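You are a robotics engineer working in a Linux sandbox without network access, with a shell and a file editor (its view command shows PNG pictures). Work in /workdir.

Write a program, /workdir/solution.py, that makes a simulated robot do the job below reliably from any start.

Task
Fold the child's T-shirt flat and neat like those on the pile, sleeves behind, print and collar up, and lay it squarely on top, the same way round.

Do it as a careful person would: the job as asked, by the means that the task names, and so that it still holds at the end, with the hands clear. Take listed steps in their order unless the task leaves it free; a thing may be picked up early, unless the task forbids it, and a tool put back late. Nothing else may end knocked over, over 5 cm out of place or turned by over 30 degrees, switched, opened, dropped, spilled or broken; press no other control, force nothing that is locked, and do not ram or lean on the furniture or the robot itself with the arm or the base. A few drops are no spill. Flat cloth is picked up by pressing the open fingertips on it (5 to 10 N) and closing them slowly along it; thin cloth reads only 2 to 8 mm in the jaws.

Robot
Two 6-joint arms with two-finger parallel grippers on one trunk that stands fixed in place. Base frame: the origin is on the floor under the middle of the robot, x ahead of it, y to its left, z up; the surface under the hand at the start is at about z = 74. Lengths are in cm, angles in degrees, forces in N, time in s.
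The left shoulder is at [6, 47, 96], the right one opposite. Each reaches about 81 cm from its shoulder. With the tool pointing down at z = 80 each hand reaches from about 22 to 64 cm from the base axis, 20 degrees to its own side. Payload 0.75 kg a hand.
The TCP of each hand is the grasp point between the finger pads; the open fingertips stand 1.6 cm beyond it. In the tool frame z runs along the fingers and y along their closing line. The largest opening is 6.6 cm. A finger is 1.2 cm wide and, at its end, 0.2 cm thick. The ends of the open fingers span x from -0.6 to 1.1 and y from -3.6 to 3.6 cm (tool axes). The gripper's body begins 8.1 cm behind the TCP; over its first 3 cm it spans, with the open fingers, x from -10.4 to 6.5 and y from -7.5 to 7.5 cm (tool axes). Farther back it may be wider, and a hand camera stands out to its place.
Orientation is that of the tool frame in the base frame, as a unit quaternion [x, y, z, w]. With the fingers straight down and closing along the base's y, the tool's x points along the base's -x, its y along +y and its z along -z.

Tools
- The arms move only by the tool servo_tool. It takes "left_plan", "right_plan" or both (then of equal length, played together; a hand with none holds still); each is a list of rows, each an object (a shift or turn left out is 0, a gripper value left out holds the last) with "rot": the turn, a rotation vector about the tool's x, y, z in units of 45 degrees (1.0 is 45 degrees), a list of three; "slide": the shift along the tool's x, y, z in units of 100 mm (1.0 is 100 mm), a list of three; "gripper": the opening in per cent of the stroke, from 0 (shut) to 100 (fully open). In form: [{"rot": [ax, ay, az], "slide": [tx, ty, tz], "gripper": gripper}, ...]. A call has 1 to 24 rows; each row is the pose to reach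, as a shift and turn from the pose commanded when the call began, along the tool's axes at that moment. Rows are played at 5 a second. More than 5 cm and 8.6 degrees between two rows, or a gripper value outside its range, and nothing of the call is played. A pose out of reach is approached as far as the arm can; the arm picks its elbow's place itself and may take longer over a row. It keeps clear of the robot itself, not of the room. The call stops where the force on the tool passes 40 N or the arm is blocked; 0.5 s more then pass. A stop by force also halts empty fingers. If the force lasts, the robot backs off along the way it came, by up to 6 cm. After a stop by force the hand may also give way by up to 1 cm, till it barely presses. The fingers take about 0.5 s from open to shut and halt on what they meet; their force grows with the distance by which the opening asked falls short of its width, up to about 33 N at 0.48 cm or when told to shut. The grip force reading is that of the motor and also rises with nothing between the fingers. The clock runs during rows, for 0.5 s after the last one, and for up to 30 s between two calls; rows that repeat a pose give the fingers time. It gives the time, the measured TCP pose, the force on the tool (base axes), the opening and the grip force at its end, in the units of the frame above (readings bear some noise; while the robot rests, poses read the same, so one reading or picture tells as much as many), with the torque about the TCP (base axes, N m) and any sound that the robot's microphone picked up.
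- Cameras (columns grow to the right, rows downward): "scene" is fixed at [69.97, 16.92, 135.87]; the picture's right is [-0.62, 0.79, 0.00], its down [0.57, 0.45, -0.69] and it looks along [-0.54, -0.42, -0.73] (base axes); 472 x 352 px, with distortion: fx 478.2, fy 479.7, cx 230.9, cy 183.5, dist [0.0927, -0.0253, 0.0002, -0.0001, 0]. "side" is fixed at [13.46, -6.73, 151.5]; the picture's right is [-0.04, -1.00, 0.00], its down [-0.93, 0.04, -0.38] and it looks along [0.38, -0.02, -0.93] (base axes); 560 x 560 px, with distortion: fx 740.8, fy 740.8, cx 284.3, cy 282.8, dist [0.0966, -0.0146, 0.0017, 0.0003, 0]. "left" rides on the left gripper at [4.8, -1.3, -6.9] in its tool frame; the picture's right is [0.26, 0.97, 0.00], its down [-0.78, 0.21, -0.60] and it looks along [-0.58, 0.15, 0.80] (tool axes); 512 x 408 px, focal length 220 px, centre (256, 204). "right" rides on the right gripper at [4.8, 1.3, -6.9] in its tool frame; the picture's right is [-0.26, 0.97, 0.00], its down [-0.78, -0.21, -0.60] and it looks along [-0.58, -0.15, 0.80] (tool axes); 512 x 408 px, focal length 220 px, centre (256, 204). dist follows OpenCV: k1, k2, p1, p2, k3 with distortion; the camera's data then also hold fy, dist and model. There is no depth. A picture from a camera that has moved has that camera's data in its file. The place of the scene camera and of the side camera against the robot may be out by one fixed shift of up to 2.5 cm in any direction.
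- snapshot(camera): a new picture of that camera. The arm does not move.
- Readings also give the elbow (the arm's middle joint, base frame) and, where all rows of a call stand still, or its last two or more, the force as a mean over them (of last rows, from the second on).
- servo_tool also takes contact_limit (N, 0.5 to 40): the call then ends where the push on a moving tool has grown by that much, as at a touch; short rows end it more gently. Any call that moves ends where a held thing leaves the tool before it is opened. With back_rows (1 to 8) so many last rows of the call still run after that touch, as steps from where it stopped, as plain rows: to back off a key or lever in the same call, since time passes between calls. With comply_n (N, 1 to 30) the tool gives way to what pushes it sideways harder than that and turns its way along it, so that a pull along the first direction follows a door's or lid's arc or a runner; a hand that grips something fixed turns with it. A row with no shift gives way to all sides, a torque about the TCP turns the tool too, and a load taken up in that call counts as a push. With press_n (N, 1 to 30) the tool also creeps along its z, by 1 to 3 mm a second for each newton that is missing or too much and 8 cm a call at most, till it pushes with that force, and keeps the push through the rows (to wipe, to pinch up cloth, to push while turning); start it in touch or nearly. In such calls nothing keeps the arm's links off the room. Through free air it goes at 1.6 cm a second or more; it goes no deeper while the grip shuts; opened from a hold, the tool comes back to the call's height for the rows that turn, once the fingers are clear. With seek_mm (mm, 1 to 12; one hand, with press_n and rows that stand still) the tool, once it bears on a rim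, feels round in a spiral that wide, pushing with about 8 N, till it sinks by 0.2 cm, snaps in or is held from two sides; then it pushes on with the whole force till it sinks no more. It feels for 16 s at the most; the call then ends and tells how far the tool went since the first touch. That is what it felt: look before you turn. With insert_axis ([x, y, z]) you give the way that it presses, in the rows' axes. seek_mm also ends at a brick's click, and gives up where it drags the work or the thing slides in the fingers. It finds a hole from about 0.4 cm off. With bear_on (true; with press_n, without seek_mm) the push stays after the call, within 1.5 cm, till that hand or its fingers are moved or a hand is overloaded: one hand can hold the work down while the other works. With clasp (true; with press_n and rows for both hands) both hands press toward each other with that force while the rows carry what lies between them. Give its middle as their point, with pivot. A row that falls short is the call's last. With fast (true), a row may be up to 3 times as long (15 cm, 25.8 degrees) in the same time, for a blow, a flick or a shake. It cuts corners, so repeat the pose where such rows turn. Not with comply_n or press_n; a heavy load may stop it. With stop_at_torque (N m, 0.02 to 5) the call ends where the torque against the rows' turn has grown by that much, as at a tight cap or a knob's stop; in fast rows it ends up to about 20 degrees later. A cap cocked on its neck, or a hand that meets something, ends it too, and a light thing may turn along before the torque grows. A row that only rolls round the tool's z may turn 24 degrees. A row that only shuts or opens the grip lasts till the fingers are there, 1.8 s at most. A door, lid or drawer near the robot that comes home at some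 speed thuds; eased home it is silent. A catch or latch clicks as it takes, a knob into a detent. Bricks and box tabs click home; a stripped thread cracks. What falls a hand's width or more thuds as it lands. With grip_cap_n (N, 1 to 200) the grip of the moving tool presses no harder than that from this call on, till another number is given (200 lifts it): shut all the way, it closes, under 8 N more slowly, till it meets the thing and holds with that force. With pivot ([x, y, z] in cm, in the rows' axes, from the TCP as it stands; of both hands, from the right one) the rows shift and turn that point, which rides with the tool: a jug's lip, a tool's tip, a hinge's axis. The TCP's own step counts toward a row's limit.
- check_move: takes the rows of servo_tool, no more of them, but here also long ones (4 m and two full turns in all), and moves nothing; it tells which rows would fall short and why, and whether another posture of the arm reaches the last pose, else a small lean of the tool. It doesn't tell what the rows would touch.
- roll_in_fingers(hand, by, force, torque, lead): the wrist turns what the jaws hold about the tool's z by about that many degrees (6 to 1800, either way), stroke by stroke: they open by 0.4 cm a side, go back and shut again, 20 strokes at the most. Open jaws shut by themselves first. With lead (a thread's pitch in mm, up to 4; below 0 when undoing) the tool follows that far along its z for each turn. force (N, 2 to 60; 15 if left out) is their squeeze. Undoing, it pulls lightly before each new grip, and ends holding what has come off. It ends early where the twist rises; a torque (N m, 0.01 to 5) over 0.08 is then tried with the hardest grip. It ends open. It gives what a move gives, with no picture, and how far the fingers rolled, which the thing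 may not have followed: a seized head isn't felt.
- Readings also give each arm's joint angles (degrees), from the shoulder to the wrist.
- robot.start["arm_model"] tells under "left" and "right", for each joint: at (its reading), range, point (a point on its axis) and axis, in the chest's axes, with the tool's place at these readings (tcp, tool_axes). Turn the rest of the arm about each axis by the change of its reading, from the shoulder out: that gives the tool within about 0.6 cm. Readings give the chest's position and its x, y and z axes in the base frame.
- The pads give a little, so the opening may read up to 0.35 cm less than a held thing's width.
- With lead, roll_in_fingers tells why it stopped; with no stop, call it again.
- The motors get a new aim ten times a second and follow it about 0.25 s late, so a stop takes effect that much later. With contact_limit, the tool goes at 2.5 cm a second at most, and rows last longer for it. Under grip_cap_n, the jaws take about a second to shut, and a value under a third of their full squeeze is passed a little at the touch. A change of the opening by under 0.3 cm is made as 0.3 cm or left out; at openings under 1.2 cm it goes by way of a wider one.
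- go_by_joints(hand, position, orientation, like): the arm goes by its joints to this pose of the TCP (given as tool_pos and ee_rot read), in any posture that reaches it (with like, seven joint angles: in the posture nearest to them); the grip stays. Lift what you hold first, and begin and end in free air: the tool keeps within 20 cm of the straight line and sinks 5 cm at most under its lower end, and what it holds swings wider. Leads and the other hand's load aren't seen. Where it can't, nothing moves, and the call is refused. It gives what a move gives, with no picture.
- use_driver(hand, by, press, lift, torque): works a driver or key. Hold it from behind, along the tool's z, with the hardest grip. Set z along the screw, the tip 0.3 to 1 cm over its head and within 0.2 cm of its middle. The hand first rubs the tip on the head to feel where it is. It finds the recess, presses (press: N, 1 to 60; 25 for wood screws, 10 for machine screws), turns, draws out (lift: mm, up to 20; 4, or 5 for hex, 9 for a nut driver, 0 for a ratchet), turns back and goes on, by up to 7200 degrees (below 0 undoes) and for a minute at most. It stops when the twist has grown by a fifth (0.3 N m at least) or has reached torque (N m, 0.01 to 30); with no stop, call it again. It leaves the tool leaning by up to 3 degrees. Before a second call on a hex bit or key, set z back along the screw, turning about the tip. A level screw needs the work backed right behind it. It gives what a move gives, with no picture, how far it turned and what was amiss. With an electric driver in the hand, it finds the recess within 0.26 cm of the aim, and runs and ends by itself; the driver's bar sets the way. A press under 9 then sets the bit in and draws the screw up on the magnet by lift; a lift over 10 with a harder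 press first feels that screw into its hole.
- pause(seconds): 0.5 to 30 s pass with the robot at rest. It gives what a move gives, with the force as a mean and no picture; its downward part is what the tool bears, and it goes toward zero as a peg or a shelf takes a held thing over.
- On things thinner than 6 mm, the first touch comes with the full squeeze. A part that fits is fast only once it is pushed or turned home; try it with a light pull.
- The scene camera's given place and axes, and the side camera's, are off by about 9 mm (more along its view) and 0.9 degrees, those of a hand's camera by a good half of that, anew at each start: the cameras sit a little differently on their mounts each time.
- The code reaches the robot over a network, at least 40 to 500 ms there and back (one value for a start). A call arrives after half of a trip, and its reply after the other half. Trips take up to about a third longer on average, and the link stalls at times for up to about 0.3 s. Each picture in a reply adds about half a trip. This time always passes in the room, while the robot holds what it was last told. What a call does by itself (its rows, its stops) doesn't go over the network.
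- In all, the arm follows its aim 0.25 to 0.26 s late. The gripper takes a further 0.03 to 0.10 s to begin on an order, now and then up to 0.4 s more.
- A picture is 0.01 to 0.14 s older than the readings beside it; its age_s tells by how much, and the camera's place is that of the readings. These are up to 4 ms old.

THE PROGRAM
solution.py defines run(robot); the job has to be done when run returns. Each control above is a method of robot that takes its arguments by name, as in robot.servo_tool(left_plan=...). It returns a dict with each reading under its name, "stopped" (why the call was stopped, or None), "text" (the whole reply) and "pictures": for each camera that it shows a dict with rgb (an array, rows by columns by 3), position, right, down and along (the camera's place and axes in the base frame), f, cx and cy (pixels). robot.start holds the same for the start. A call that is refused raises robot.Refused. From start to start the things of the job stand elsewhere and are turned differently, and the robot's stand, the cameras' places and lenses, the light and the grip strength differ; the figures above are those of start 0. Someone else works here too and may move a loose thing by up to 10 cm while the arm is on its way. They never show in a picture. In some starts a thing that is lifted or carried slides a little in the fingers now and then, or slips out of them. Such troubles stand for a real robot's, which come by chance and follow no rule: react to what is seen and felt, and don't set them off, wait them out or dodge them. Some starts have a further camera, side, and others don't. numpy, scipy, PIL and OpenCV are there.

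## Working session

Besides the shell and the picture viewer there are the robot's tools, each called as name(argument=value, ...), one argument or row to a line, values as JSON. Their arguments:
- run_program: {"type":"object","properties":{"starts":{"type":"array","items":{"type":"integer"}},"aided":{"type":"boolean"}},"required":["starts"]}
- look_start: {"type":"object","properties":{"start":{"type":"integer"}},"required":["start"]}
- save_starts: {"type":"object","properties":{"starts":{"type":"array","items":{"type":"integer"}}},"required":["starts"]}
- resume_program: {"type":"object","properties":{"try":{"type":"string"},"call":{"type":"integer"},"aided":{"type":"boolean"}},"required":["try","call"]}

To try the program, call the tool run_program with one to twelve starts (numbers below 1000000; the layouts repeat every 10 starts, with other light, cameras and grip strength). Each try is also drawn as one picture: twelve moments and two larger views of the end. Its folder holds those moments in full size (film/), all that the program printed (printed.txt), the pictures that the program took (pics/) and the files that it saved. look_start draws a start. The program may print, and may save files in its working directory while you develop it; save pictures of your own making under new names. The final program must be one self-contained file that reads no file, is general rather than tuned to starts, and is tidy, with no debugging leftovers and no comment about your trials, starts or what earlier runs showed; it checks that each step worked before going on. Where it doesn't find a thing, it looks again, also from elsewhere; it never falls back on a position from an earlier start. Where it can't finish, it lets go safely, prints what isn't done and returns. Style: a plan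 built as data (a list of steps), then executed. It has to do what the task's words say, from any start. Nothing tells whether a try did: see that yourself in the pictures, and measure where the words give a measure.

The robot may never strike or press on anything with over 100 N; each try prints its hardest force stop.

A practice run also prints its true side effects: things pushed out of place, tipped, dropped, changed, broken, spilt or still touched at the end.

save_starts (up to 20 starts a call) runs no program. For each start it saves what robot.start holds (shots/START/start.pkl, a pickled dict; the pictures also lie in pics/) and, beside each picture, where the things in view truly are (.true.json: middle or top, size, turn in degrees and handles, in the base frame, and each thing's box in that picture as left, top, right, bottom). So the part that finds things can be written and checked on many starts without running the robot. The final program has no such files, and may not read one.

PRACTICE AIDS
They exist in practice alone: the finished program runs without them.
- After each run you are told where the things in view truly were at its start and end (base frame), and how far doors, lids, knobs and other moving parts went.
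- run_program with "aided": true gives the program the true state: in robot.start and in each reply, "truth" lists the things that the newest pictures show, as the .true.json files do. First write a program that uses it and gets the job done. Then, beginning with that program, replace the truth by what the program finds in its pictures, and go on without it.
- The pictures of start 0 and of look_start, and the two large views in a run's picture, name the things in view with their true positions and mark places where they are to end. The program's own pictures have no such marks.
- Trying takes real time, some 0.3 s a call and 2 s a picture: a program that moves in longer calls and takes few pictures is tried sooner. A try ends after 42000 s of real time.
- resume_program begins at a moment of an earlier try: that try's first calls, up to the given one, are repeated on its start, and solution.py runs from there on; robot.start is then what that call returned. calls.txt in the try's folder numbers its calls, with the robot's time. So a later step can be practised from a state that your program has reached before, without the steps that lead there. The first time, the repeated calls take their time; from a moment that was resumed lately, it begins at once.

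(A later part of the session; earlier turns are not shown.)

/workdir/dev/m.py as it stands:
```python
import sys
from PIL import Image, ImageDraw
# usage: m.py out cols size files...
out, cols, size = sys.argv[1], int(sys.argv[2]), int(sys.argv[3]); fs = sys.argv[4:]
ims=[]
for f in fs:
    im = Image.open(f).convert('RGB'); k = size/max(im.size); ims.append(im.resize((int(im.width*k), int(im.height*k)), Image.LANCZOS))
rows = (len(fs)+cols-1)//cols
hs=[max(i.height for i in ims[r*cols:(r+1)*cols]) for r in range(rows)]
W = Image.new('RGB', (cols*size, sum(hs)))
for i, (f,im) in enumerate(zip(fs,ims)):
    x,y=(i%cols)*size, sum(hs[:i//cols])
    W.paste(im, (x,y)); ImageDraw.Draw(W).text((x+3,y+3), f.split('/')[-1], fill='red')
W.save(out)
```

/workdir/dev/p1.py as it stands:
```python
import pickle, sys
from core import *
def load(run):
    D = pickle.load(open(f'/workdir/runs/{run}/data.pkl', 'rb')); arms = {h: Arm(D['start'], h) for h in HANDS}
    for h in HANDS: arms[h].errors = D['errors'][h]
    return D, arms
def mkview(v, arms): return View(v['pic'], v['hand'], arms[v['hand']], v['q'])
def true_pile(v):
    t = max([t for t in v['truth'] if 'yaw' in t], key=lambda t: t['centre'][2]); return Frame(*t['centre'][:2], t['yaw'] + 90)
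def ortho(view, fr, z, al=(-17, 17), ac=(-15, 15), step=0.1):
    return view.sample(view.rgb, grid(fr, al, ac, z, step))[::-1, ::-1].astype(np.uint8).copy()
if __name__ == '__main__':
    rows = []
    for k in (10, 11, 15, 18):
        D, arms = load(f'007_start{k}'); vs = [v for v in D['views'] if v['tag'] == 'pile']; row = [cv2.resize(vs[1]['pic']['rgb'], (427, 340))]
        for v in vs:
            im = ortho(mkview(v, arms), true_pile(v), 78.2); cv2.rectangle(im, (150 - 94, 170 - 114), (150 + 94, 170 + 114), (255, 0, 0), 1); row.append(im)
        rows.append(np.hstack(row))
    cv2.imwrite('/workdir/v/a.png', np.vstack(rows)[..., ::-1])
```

View /workdir/v/a.png

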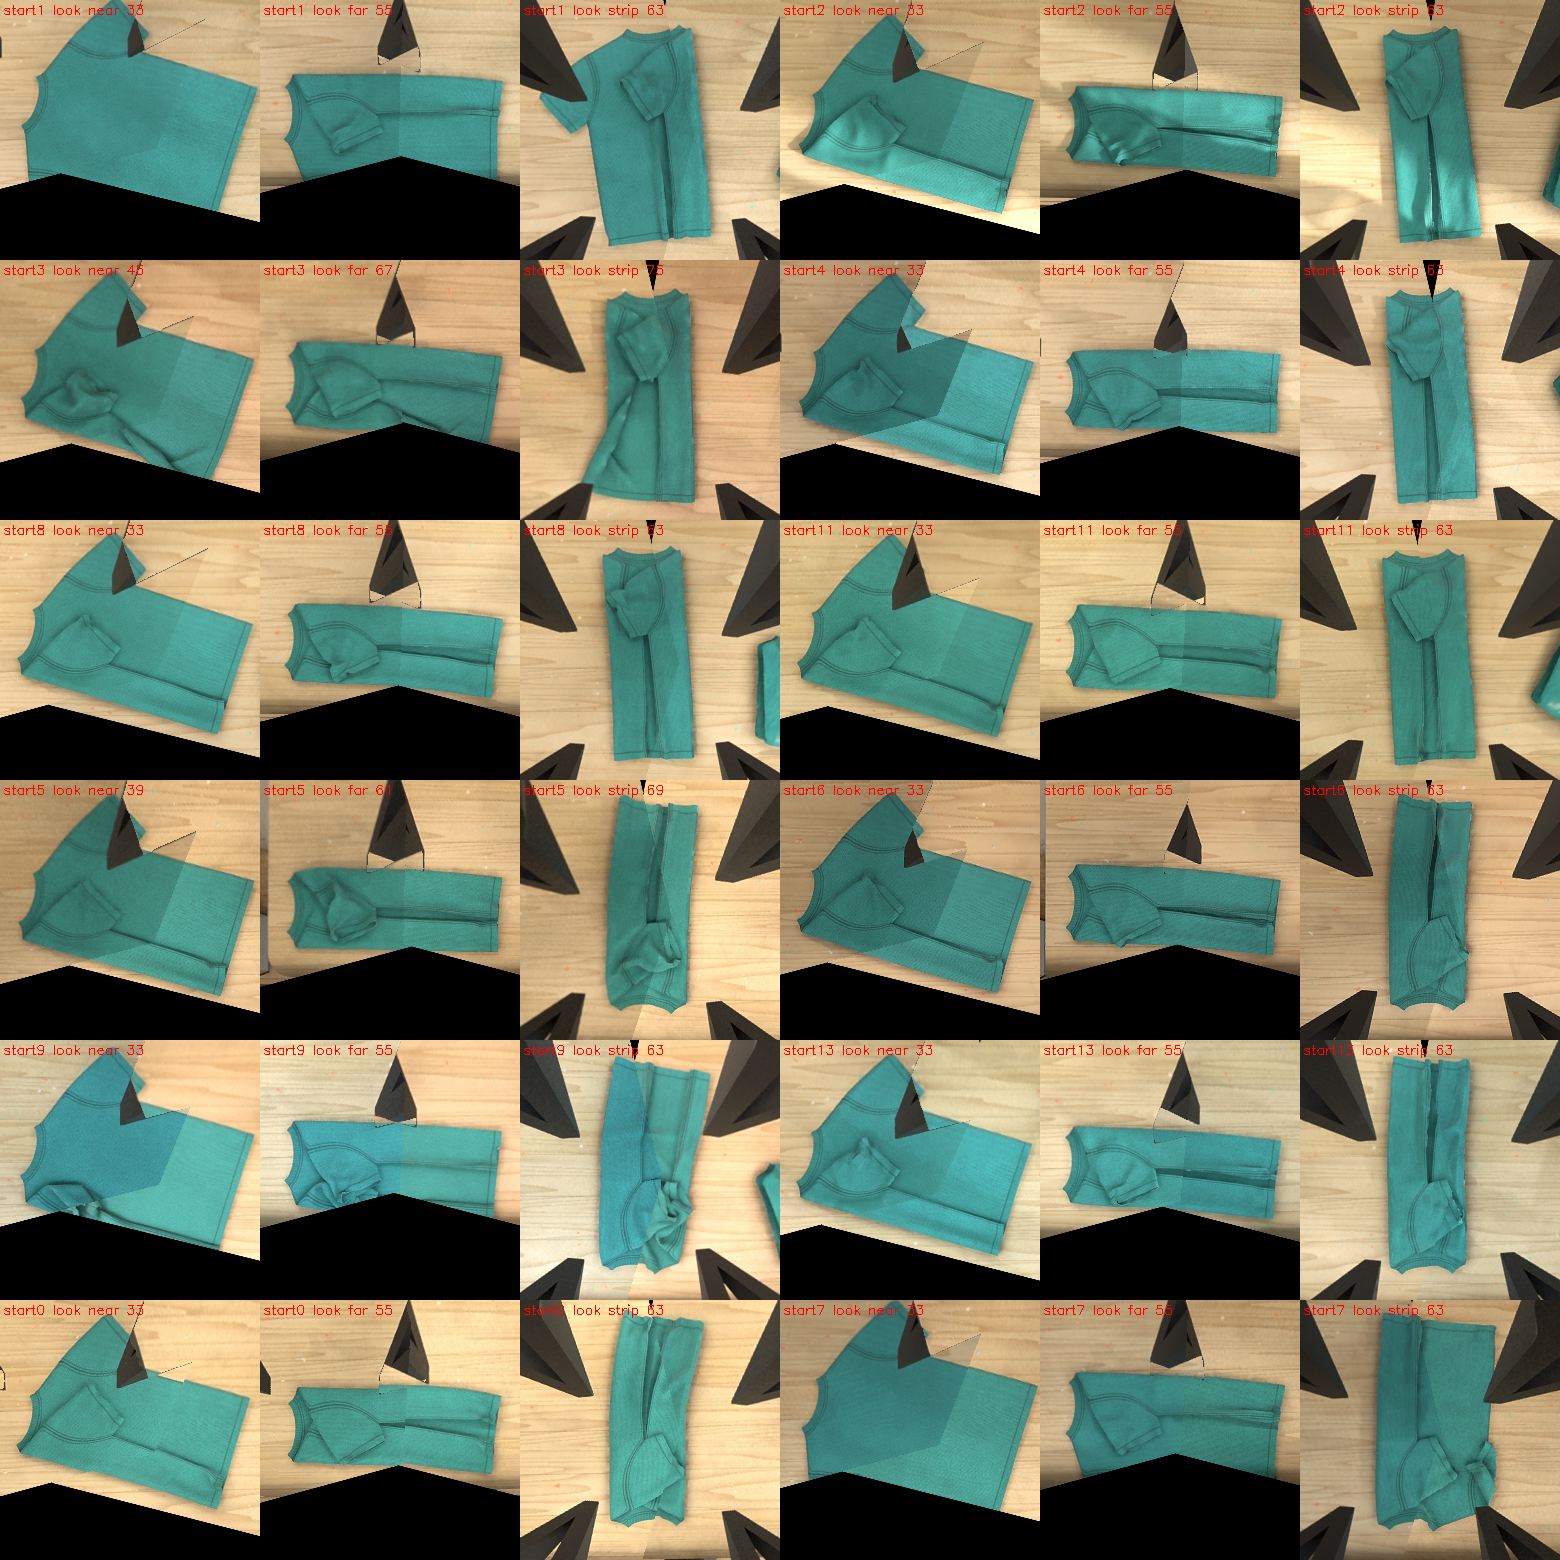

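```bash
cd /workdir/dev; R=19 N=300 python3 look.py ../v/a.png 5 'look (packet|beside)|^end' 008_start{6,9,0} 008_start11; cd ..; fs=""; for k in 11 6; do fs="$fs $(ls runs/008_start$k/pics/*_scene.png | tail -n +2)"; done; for k in 2 4; do fs="$fs $(ls runs/008_start$k/pics/*_scene.png | tail -1)";  done;  fs="$fs $(ls runs/008_start0/pics/*_scene.png | tail -3)"; python3 dev/m.py v/b.png 4 420 $fs
```

```text
(no output)
```

View /workdir/v/a.png

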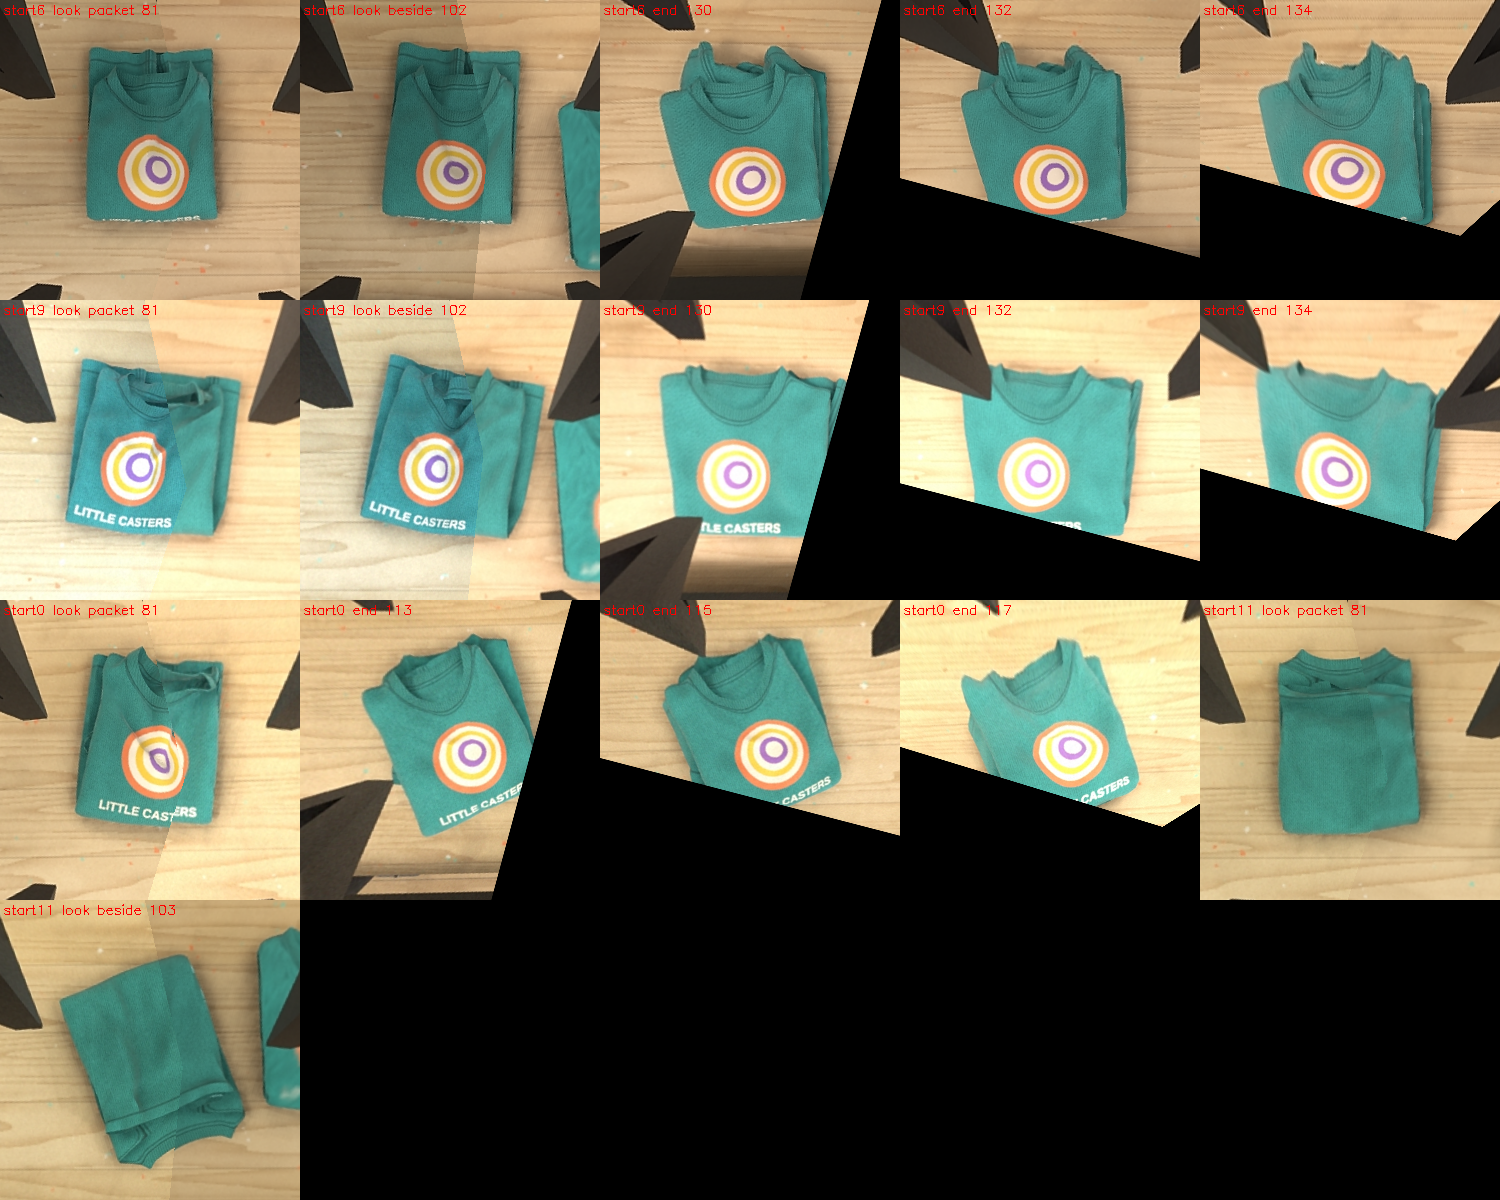

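View /workdir/v/b.png

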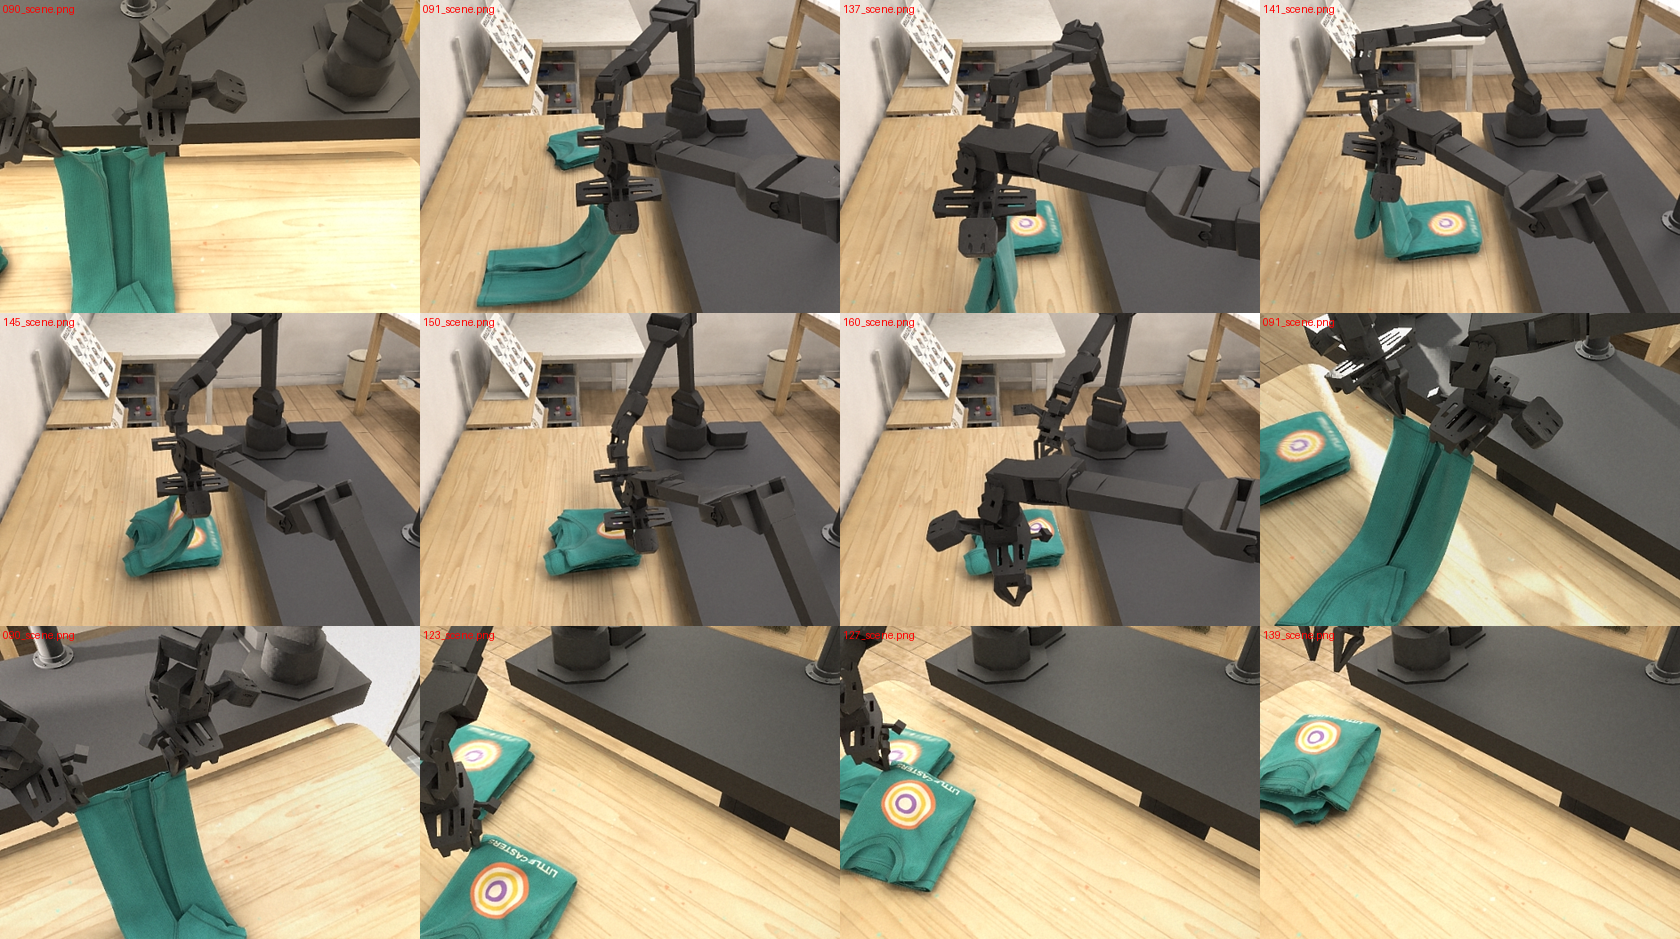

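```bash
cd /workdir; ls runs/008_start0/pics | grep png | tail -22 | tr '\n' ' '; grep -E "tow|WATCH|slide|end" runs/008_start0/log.txt | tail -24 | cut -c1-230; python3 dev/m.py v/a.png 4 420 $(ls runs/008_start0/pics/*.png | tail -16)
```

```text
087_left.png 088_right.png 089_scene.png 092_left.png 093_right.png 097_left.png 098_right.png 103_right.png 113_right.png 119_right.png 121_left.png 122_right.png 123_scene.png 125_left.png 126_right.png 127_scene.png 130_right.png 134_right.png 136_right.png 138_right.png 139_scene.png 140_side.png [61] slide t=94.1 real=37 | l p=[29.6 6.7 83. ] e=[ 0.3 -0.3 -0.3] re=[ 0.7 0.5 -0.1] F=[5.8, -12.0, -3.2] w=0.0 g=25.8 | r p=[53.4 -7.6 82.9] e=[-0.8 -0.6 -0.4] re=[-1. 0.8 -0.3] F=[16.0, 12.3, -3.7] w=0.0 g=25.5
WATCH {'left': 0.24, 'right': 0.17} TRUE corners [[62.1, 2.3], [61.6, -3.3], [37.6, 7.5], [37.5, -5.0]] neck [31.6, 1.4, 95.0] top 96.3 open 0.35
[87] tow t=134.0 real=13 | l p=[40.1 31.6 86.6] e=[ 0.1 -0.4 0.6] re=[-0.6 -0.6 -0.3] F=[1.4, -1.2, 4.0] w=6.59 g=0.1
[88] slide t=137.5 real=8 | r p=[52.5 -2.7 82.3] e=[-1.2 -1. 1.3] re=[-0.4 0.4 0.1] F=[-13.7, -12.9, 1.2] w=6.01 g=0.0
[89] slide t=138.6 real=8 | r p=[52.8 -2.8 78.5] e=[-0.9 -1. 1.5] re=[-0.5 0.3 0. ] F=[-13.7, -12.9, 3.1] w=6.01 g=0.0
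[90] slide t=139.6 real=27 | r p=[54.2 -1.5 76.5] e=[0.5 0.3 1.2] re=[ 0.3 -0.6 0.1] F=[-14.8, -14.2, 11.0] w=5.99 g=0.1
[91] slide t=143.5 real=130 press | r p=[ 62.8 -17.8 75.8] e=[-0. 1.9 0.5] re=[ 0.8 -0.7 1. ] F=[-17.7, -5.5, 8.2] w=5.96 g=0.1
[92] slide t=144.9 real=66 | r p=[ 62.3 -27.9 84.1] e=[-0.5 -1.2 -0.2] re=[-0.4 0.8 -0.6] F=[19.9, 7.0, -4.0] w=6.01 g=0.1
[93] slide t=146.3 real=9 | r p=[ 55.5 -21. 93.8] e=[-0.7 -0.6 -1.1] re=[-0.6 1.6 0.5] F=[1.0, 1.4, -7.3] w=6.59 g=0.0
[95] tow t=148.3 real=6 | r p=[ 54.1 -28. 81.9] e=[-0.5 -0.4 1.1] re=[ 0. -0.6 0.4] F=[2.0, 0.6, 5.4] w=6.59 g=0.0
[96] tow t=149.3 real=3 | r p=[ 54.2 -27.9 78.1] e=[-0.3 -0.4 1.4] re=[ 0.1 -0.5 -0. ] F=[2.6, 1.0, 4.3] w=6.59 g=0.1
[97] tow t=150.4 real=25 | r p=[ 54.1 -28.1 75.4] e=[-0.5 -0.5 0.3] re=[-0. 0.4 -0.9] F=[-20.2, -8.4, 21.7] w=6.59 g=0.2
[98] tow t=153.0 real=99 press | r p=[ 56.4 -25.6 75.2] e=[ 0.1 -0.6 0.6] re=[ 0.5 -1. -0.5] F=[-12.2, -5.0, 10.3] w=0.29 g=33.1
PINCH tow 0 {'right': (0.29, 'tilt', 14.9)}
[100] tow t=155.0 real=55 | r p=[ 54.7 -26.7 80.6] e=[-0.7 -0.5 -0.6] re=[-0.1 0.8 -0.3] F=[18.1, 6.8, -5.4] w=0.29 g=32.7
WATCH {'left': 6.59, 'right': 0.29} TRUE corners [[67.5, -13.2], [68.6, -18.1], [57.4, -12.7], [56.4, -10.4]] neck [68.2, -17.5, 75.2] top 81.2 open 0.25
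[104] tow t=158.0 real=68 | r p=[ 44.9 -40.9 81.4] e=[-0.8 -0.3 0.3] re=[0.2 1. 0.1] F=[13.2, 2.7, -3.3] w=0.29 g=32.8
WATCH {'left': 6.59, 'right': 0.29} TRUE corners [[56.8, -25.5], [58.4, -30.5], [46.9, -26.3], [45.5, -24.3]] neck [58.0, -30.0, 75.1] top 82.2 open 0.24
[108] tow t=161.0 real=54 | r p=[ 35.3 -55. 81. ] e=[-0.5 -0.2 0.3] re=[ 0.8 0.7 -0.1] F=[9.1, -2.8, -4.1] w=0.29 g=32.9
[109] tow t=162.0 real=20 | r p=[ 35.9 -55.1 79.8] e=[ 0. -0.3 0.6] re=[ 0.5 -0.4 0. ] F=[1.7, -0.7, 5.4] w=0.29 g=32.8
[111] tow t=164.6 real=41 | r p=[ 33.3 -57.8 85.9] e=[-0.4 0. -0.3] re=[ 1.1 0.8 -0.1] F=[-0.3, 0.3, -8.3] w=4.47 g=0.0
[112] end t=168.7 real=9 | r p=[ 41.4 -47.1 101.1] e=[-1. -0.7 0.6] re=[ 0.3 -0.1 -0.4] F=[-9.8, 0.6, -4.5] w=6.51 g=0.1
[114] end t=171.9 real=6 | r p=[ 40.9 -46.2 100.8] e=[-0.5 -0.8 0.3] re=[0.3 0.4 0.2] F=[12.3, 0.9, 1.6] w=6.51 g=0.1
[116] end t=173.7 real=3 | r p=[ 32.1 -46.5 93.4] e=[-0.5 -0.7 0.6] re=[ 0. 0.3 -0. ] F=[6.8, 0.3, 2.0] w=6.51 g=0.0
```

View /workdir/v/a.png

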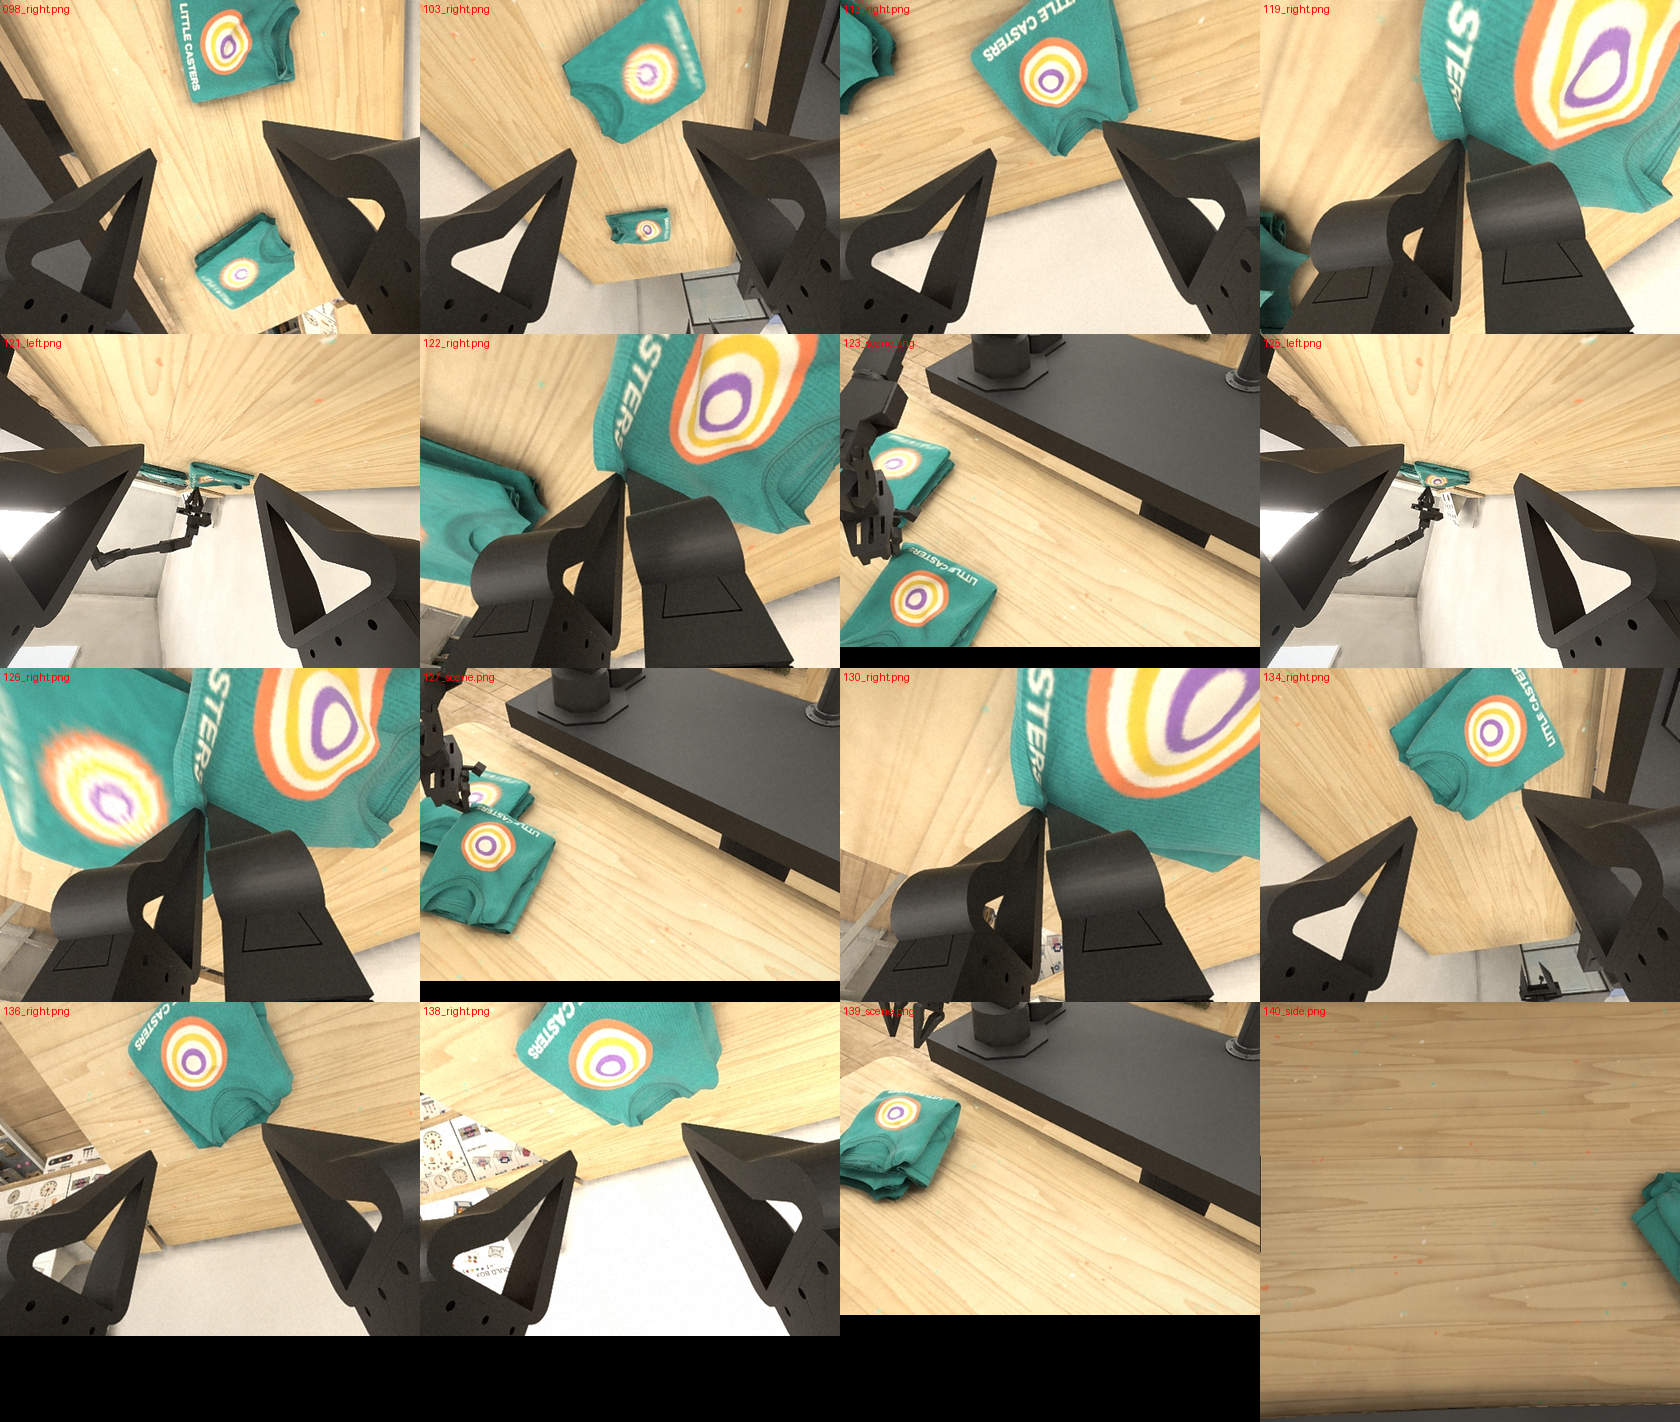

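```bash
cd /workdir/dev; cat > pv.py <<'E'
"""usage: pv.py out cols tagregex hand runs... -> crops of the pictures taken right after a pinch"""
import sys, re
from p1 import *
out, cols, pat, hand = sys.argv[1], int(sys.argv[2]), sys.argv[3], sys.argv[4]; ims = []
for run in sys.argv[5:]:
    D, arms = load(run); L = open(f'/workdir/runs/{run}/log.txt').read().split('\n')
    for v in D['views']:
        if re.search(pat, v['tag']) and v['hand'] in hand:
            c = [c for c in D['calls'] if c['n'] < v['n'] and c['hand'] == v['hand']][-1]
            if not c['press']: continue
            l = [l for l in L if l.startswith(f"[{c['n']}]")][0]; w = re.search(v['hand'][0] + r" p=.*?w=([\d.]+)", l.split('|', 1)[1]).group(1)
            x0 = 90 if v['hand'] == 'right' else 102
            im = v['pic']['rgb'][:260, x0:x0 + 320].copy(); cv2.putText(im, f"{run[4:]} {v['tag']} {v['hand'][0]} w={w}", (3, 14), 0, 0.5, (255, 0, 0), 1); ims.append(im)
ims += [np.zeros_like(ims[0])] * (-len(ims) % cols)
cv2.imwrite(out, np.vstack([np.hstack(ims[i:i + cols]) for i in range(0, len(ims), cols)])[..., ::-1])
E
python3 pv.py ../v/a.png 5 '^fold1' right 008_start{3,5,1,7,11,4,2,6,0,13,8,9}; for k in 3 9; do grep -E "fold1" ../runs/008_start$k/log.txt | head -8 | cut -c1-420; done; grep -B3 STOP ../runs/008_start8/log.txt | cut -c1-420
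```

```text
[21] fold1 t=42.8 real=8 | l p=[28.2 27.1 80.2] e=[ 0.2 -0.1 -0. ] re=[ 0. 0. -0.1] F=[4.7, -4.0, -2.8] w=4.8 g=0.1 | r p=[27.1 -3.8 81.3] e=[0.1 0.1 1. ] re=[ 0.6 -0.3 -0.4] F=[1.2, 1.7, 4.9] w=4.8 g=0.0
[22] fold1 t=44.2 real=3 | l p=[28.3 27. 76.6] e=[ 0.3 -0.2 0.4] re=[-0.3 -0.2 0.1] F=[0.7, -0.5, 5.0] w=4.8 g=0.0 | r p=[27.1 -3.8 77.3] e=[0.2 0.2 1.1] re=[ 0.6 -0.3 0.1] F=[1.3, 2.4, 3.3] w=4.8 g=0.1
[23] fold1 t=45.6 real=10 | l p=[28.1 27.1 74.6] e=[ 0.1 -0.1 0. ] re=[-0.4 -0.4 -0.2] F=[1.0, -1.9, 4.5] w=4.8 g=0.1 | r p=[27.1 -4. 74.5] e=[ 0.1 -0. -0.1] re=[ 0.5 -0.3 -0.1] F=[0.1, 1.7, 6.8] w=4.8 g=0.0
[24] fold1 t=48.5 real=85 press | l p=[30.2 27.1 74.4] e=[-0.2 -0. -0. ] re=[-0.3 -0.4 -0.2] F=[-6.5, 4.3, 14.2] w=0.18 g=33.2 | r p=[28.8 -4.4 74.4] e=[-0.5 0.2 0. ] re=[ 0.6 -0.4 0.5] F=[-6.3, -8.7, 10.1] w=0.0 g=25.9
PINCH fold1 0 {'left': (0.18, 'tilt', 5.9), 'right': (0.0, 'tilt', 5.7)}
[27] fold1 t=51.2 real=45 | r p=[29. -5.2 76.8] e=[-0.3 -0.6 -0.6] re=[-1.1 0.4 -0.1] F=[-0.4, 1.1, -6.8] w=0.0 g=25.3
[28] fold1 t=52.5 real=27 | r p=[26.9 -4.2 77.1] e=[-0.1 -0.2 -0.2] re=[-0.8 0.3 0. ] F=[5.5, 14.3, -6.1] w=4.78 g=0.0
[29] fold1 t=53.7 real=23 | r p=[27. -3.9 77.1] e=[0. 0. 0.7] re=[ 0.2 -0.1 -0.1] F=[3.4, 6.2, 0.7] w=4.78 g=0.0
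[21] fold1 t=39.4 real=7 | l p=[28.5 26.9 80.2] e=[ 0.2 -0.1 -0. ] re=[ 0. 0.1 -0.2] F=[5.0, -3.6, -1.3] w=4.8 g=0.0 | r p=[27. -4.3 82.2] e=[-0.3 -0.1 2. ] re=[ 0.8 -0.1 -0.3] F=[0.8, 1.5, 4.4] w=4.8 g=0.1
[22] fold1 t=40.6 real=3 | l p=[28.6 26.7 76.5] e=[ 0.3 -0.3 0.4] re=[-0.6 -0.5 0.3] F=[0.8, -0.8, 4.1] w=4.8 g=0.1 | r p=[27.1 -4.3 78.2] e=[-0.2 -0.2 2. ] re=[ 0.5 -0.3 -0.3] F=[1.2, 1.3, 4.1] w=4.8 g=0.0
[23] fold1 t=41.7 real=9 | l p=[28.3 26.9 74.4] e=[ 0. -0.1 -0.1] re=[-0.7 -0.4 0.2] F=[1.9, -1.3, 4.7] w=4.8 g=0.0 | r p=[27. -4.3 74.5] e=[-0.2 -0.2 -0. ] re=[0.2 0. 0.1] F=[-4.6, -9.6, 9.7] w=4.8 g=0.0
[24] fold1 t=43.6 real=61 STOP=stopped in row 6 (left hand): the force on the tool passed its limit at 55 N (the readings are from after the stop); the commanded pose is now the measured one press | l p=[27.4 26.9 74. ] e=[-3.3 -0. -0.4] re=[ 0.5 0.3 -2. ] F=[0.4, 0.2, 3.1] w=2.77 g=0.2 | r p=[27.4 -4.2 74.4] e=[-2.1 0.6 0. ] re=[ 0.3 -0.2 0.5] F=[2.6, 3.0, 0.3] w=2.22 g=0.4
PINCH fold1 0 {'left': (2.77, 'tilt', 4.2), 'right': (2.22, 'tilt', 4.6)}
[27] fold1 t=47.4 real=101 STOP=stopped in row 10 (right hand): the held thing left the tool; the commanded pose is now the measured one | l p=[44.4 22.8 85.1] e=[-10.8 2.9 9.6] re=[ 0.1 -1.2 11.4] F=[6.3, -3.1, 1.0] w=0.2 g=31.0 | r p=[34.2 -6.4 79.3] e=[-5.1 1.3 3.8] re=[-0.5 -1.9 0.3] F=[-1.0, -0.4, -0.6] w=0.0 g=22.6
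[28] fold1 t=48.5 real=23 | l p=[44.4 22.8 85.1] e=[0. 0. 0.] re=[0. 0. 0.] F=[6.6, -2.9, 0.8] w=0.2 g=30.6 | r p=[34.2 -6.4 79.3] e=[0. 0. 0.] re=[0. 0. 0.] F=[-1.0, -0.5, 0.3] w=0.0 g=22.8
[31] fold1 t=51.7 real=44 | l p=[47.8 20.5 90.9] e=[-0.3 0.1 -1.2] re=[0.6 0.7 0. ] F=[1.6, -1.3, -5.8] w=3.0 g=0.0 | r p=[38.2 -8. 84.9] e=[-0.3 -0.4 -1.4] re=[-1. 1. -0.1] F=[1.5, 2.3, -7.0] w=2.96 g=0.1
[65] half t=100.9 real=6 | l p=[29. 9.3 82.6] e=[0.3 0.3 2.1] re=[-0.1 -0.7 0.2] F=[0.3, -2.9, 4.9] w=5.38 g=0.1 | r p=[29.2 -4.8 81.6] e=[0.2 0.1 1. ] re=[ 0.5 -0.5 -0.3] F=[1.5, 1.6, 4.4] w=5.33 g=0.0
[66] half t=101.9 real=2 | l p=[28.9 9.2 78.7] e=[0.3 0.2 2.2] re=[-0.1 -0.5 -0.1] F=[0.2, -3.2, 5.5] w=5.38 g=0.0 | r p=[29.2 -4.7 77.7] e=[0.1 0.2 1.1] re=[ 0.5 -0.5 -0.2] F=[1.4, 0.4, 3.7] w=5.33 g=0.1
[67] half t=102.9 real=13 | l p=[28.8 9.3 75. ] e=[0.1 0.2 0.1] re=[ 0.2 -0.8 0. ] F=[0.1, -0.8, 4.1] w=5.38 g=0.1 | r p=[29.1 -4.8 75. ] e=[0. 0. 0.1] re=[ 0.8 -0.5 -0.3] F=[1.0, 0.2, 7.4] w=5.33 g=0.1
[68] half t=104.4 real=48 STOP=stopped in row 5 (left hand): the force on the tool passed its limit at 40 N (the readings are from after the stop); the commanded pose is now the measured one press | l p=[28.9 9.2 74.7] e=[-2.4 0.6 0.2] re=[ 0.2 -0.9 -0.1] F=[1.1, 0.1, -0.5] w=4.56 g=0.0 | r p=[28.9 -4.9 74.7] e=[-2.7 -0.6 0.2] re=[ 0.3 -0.4 -0.2] F=[-1.2, -1.8, 1.2] w=3.4 g=0.4
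```

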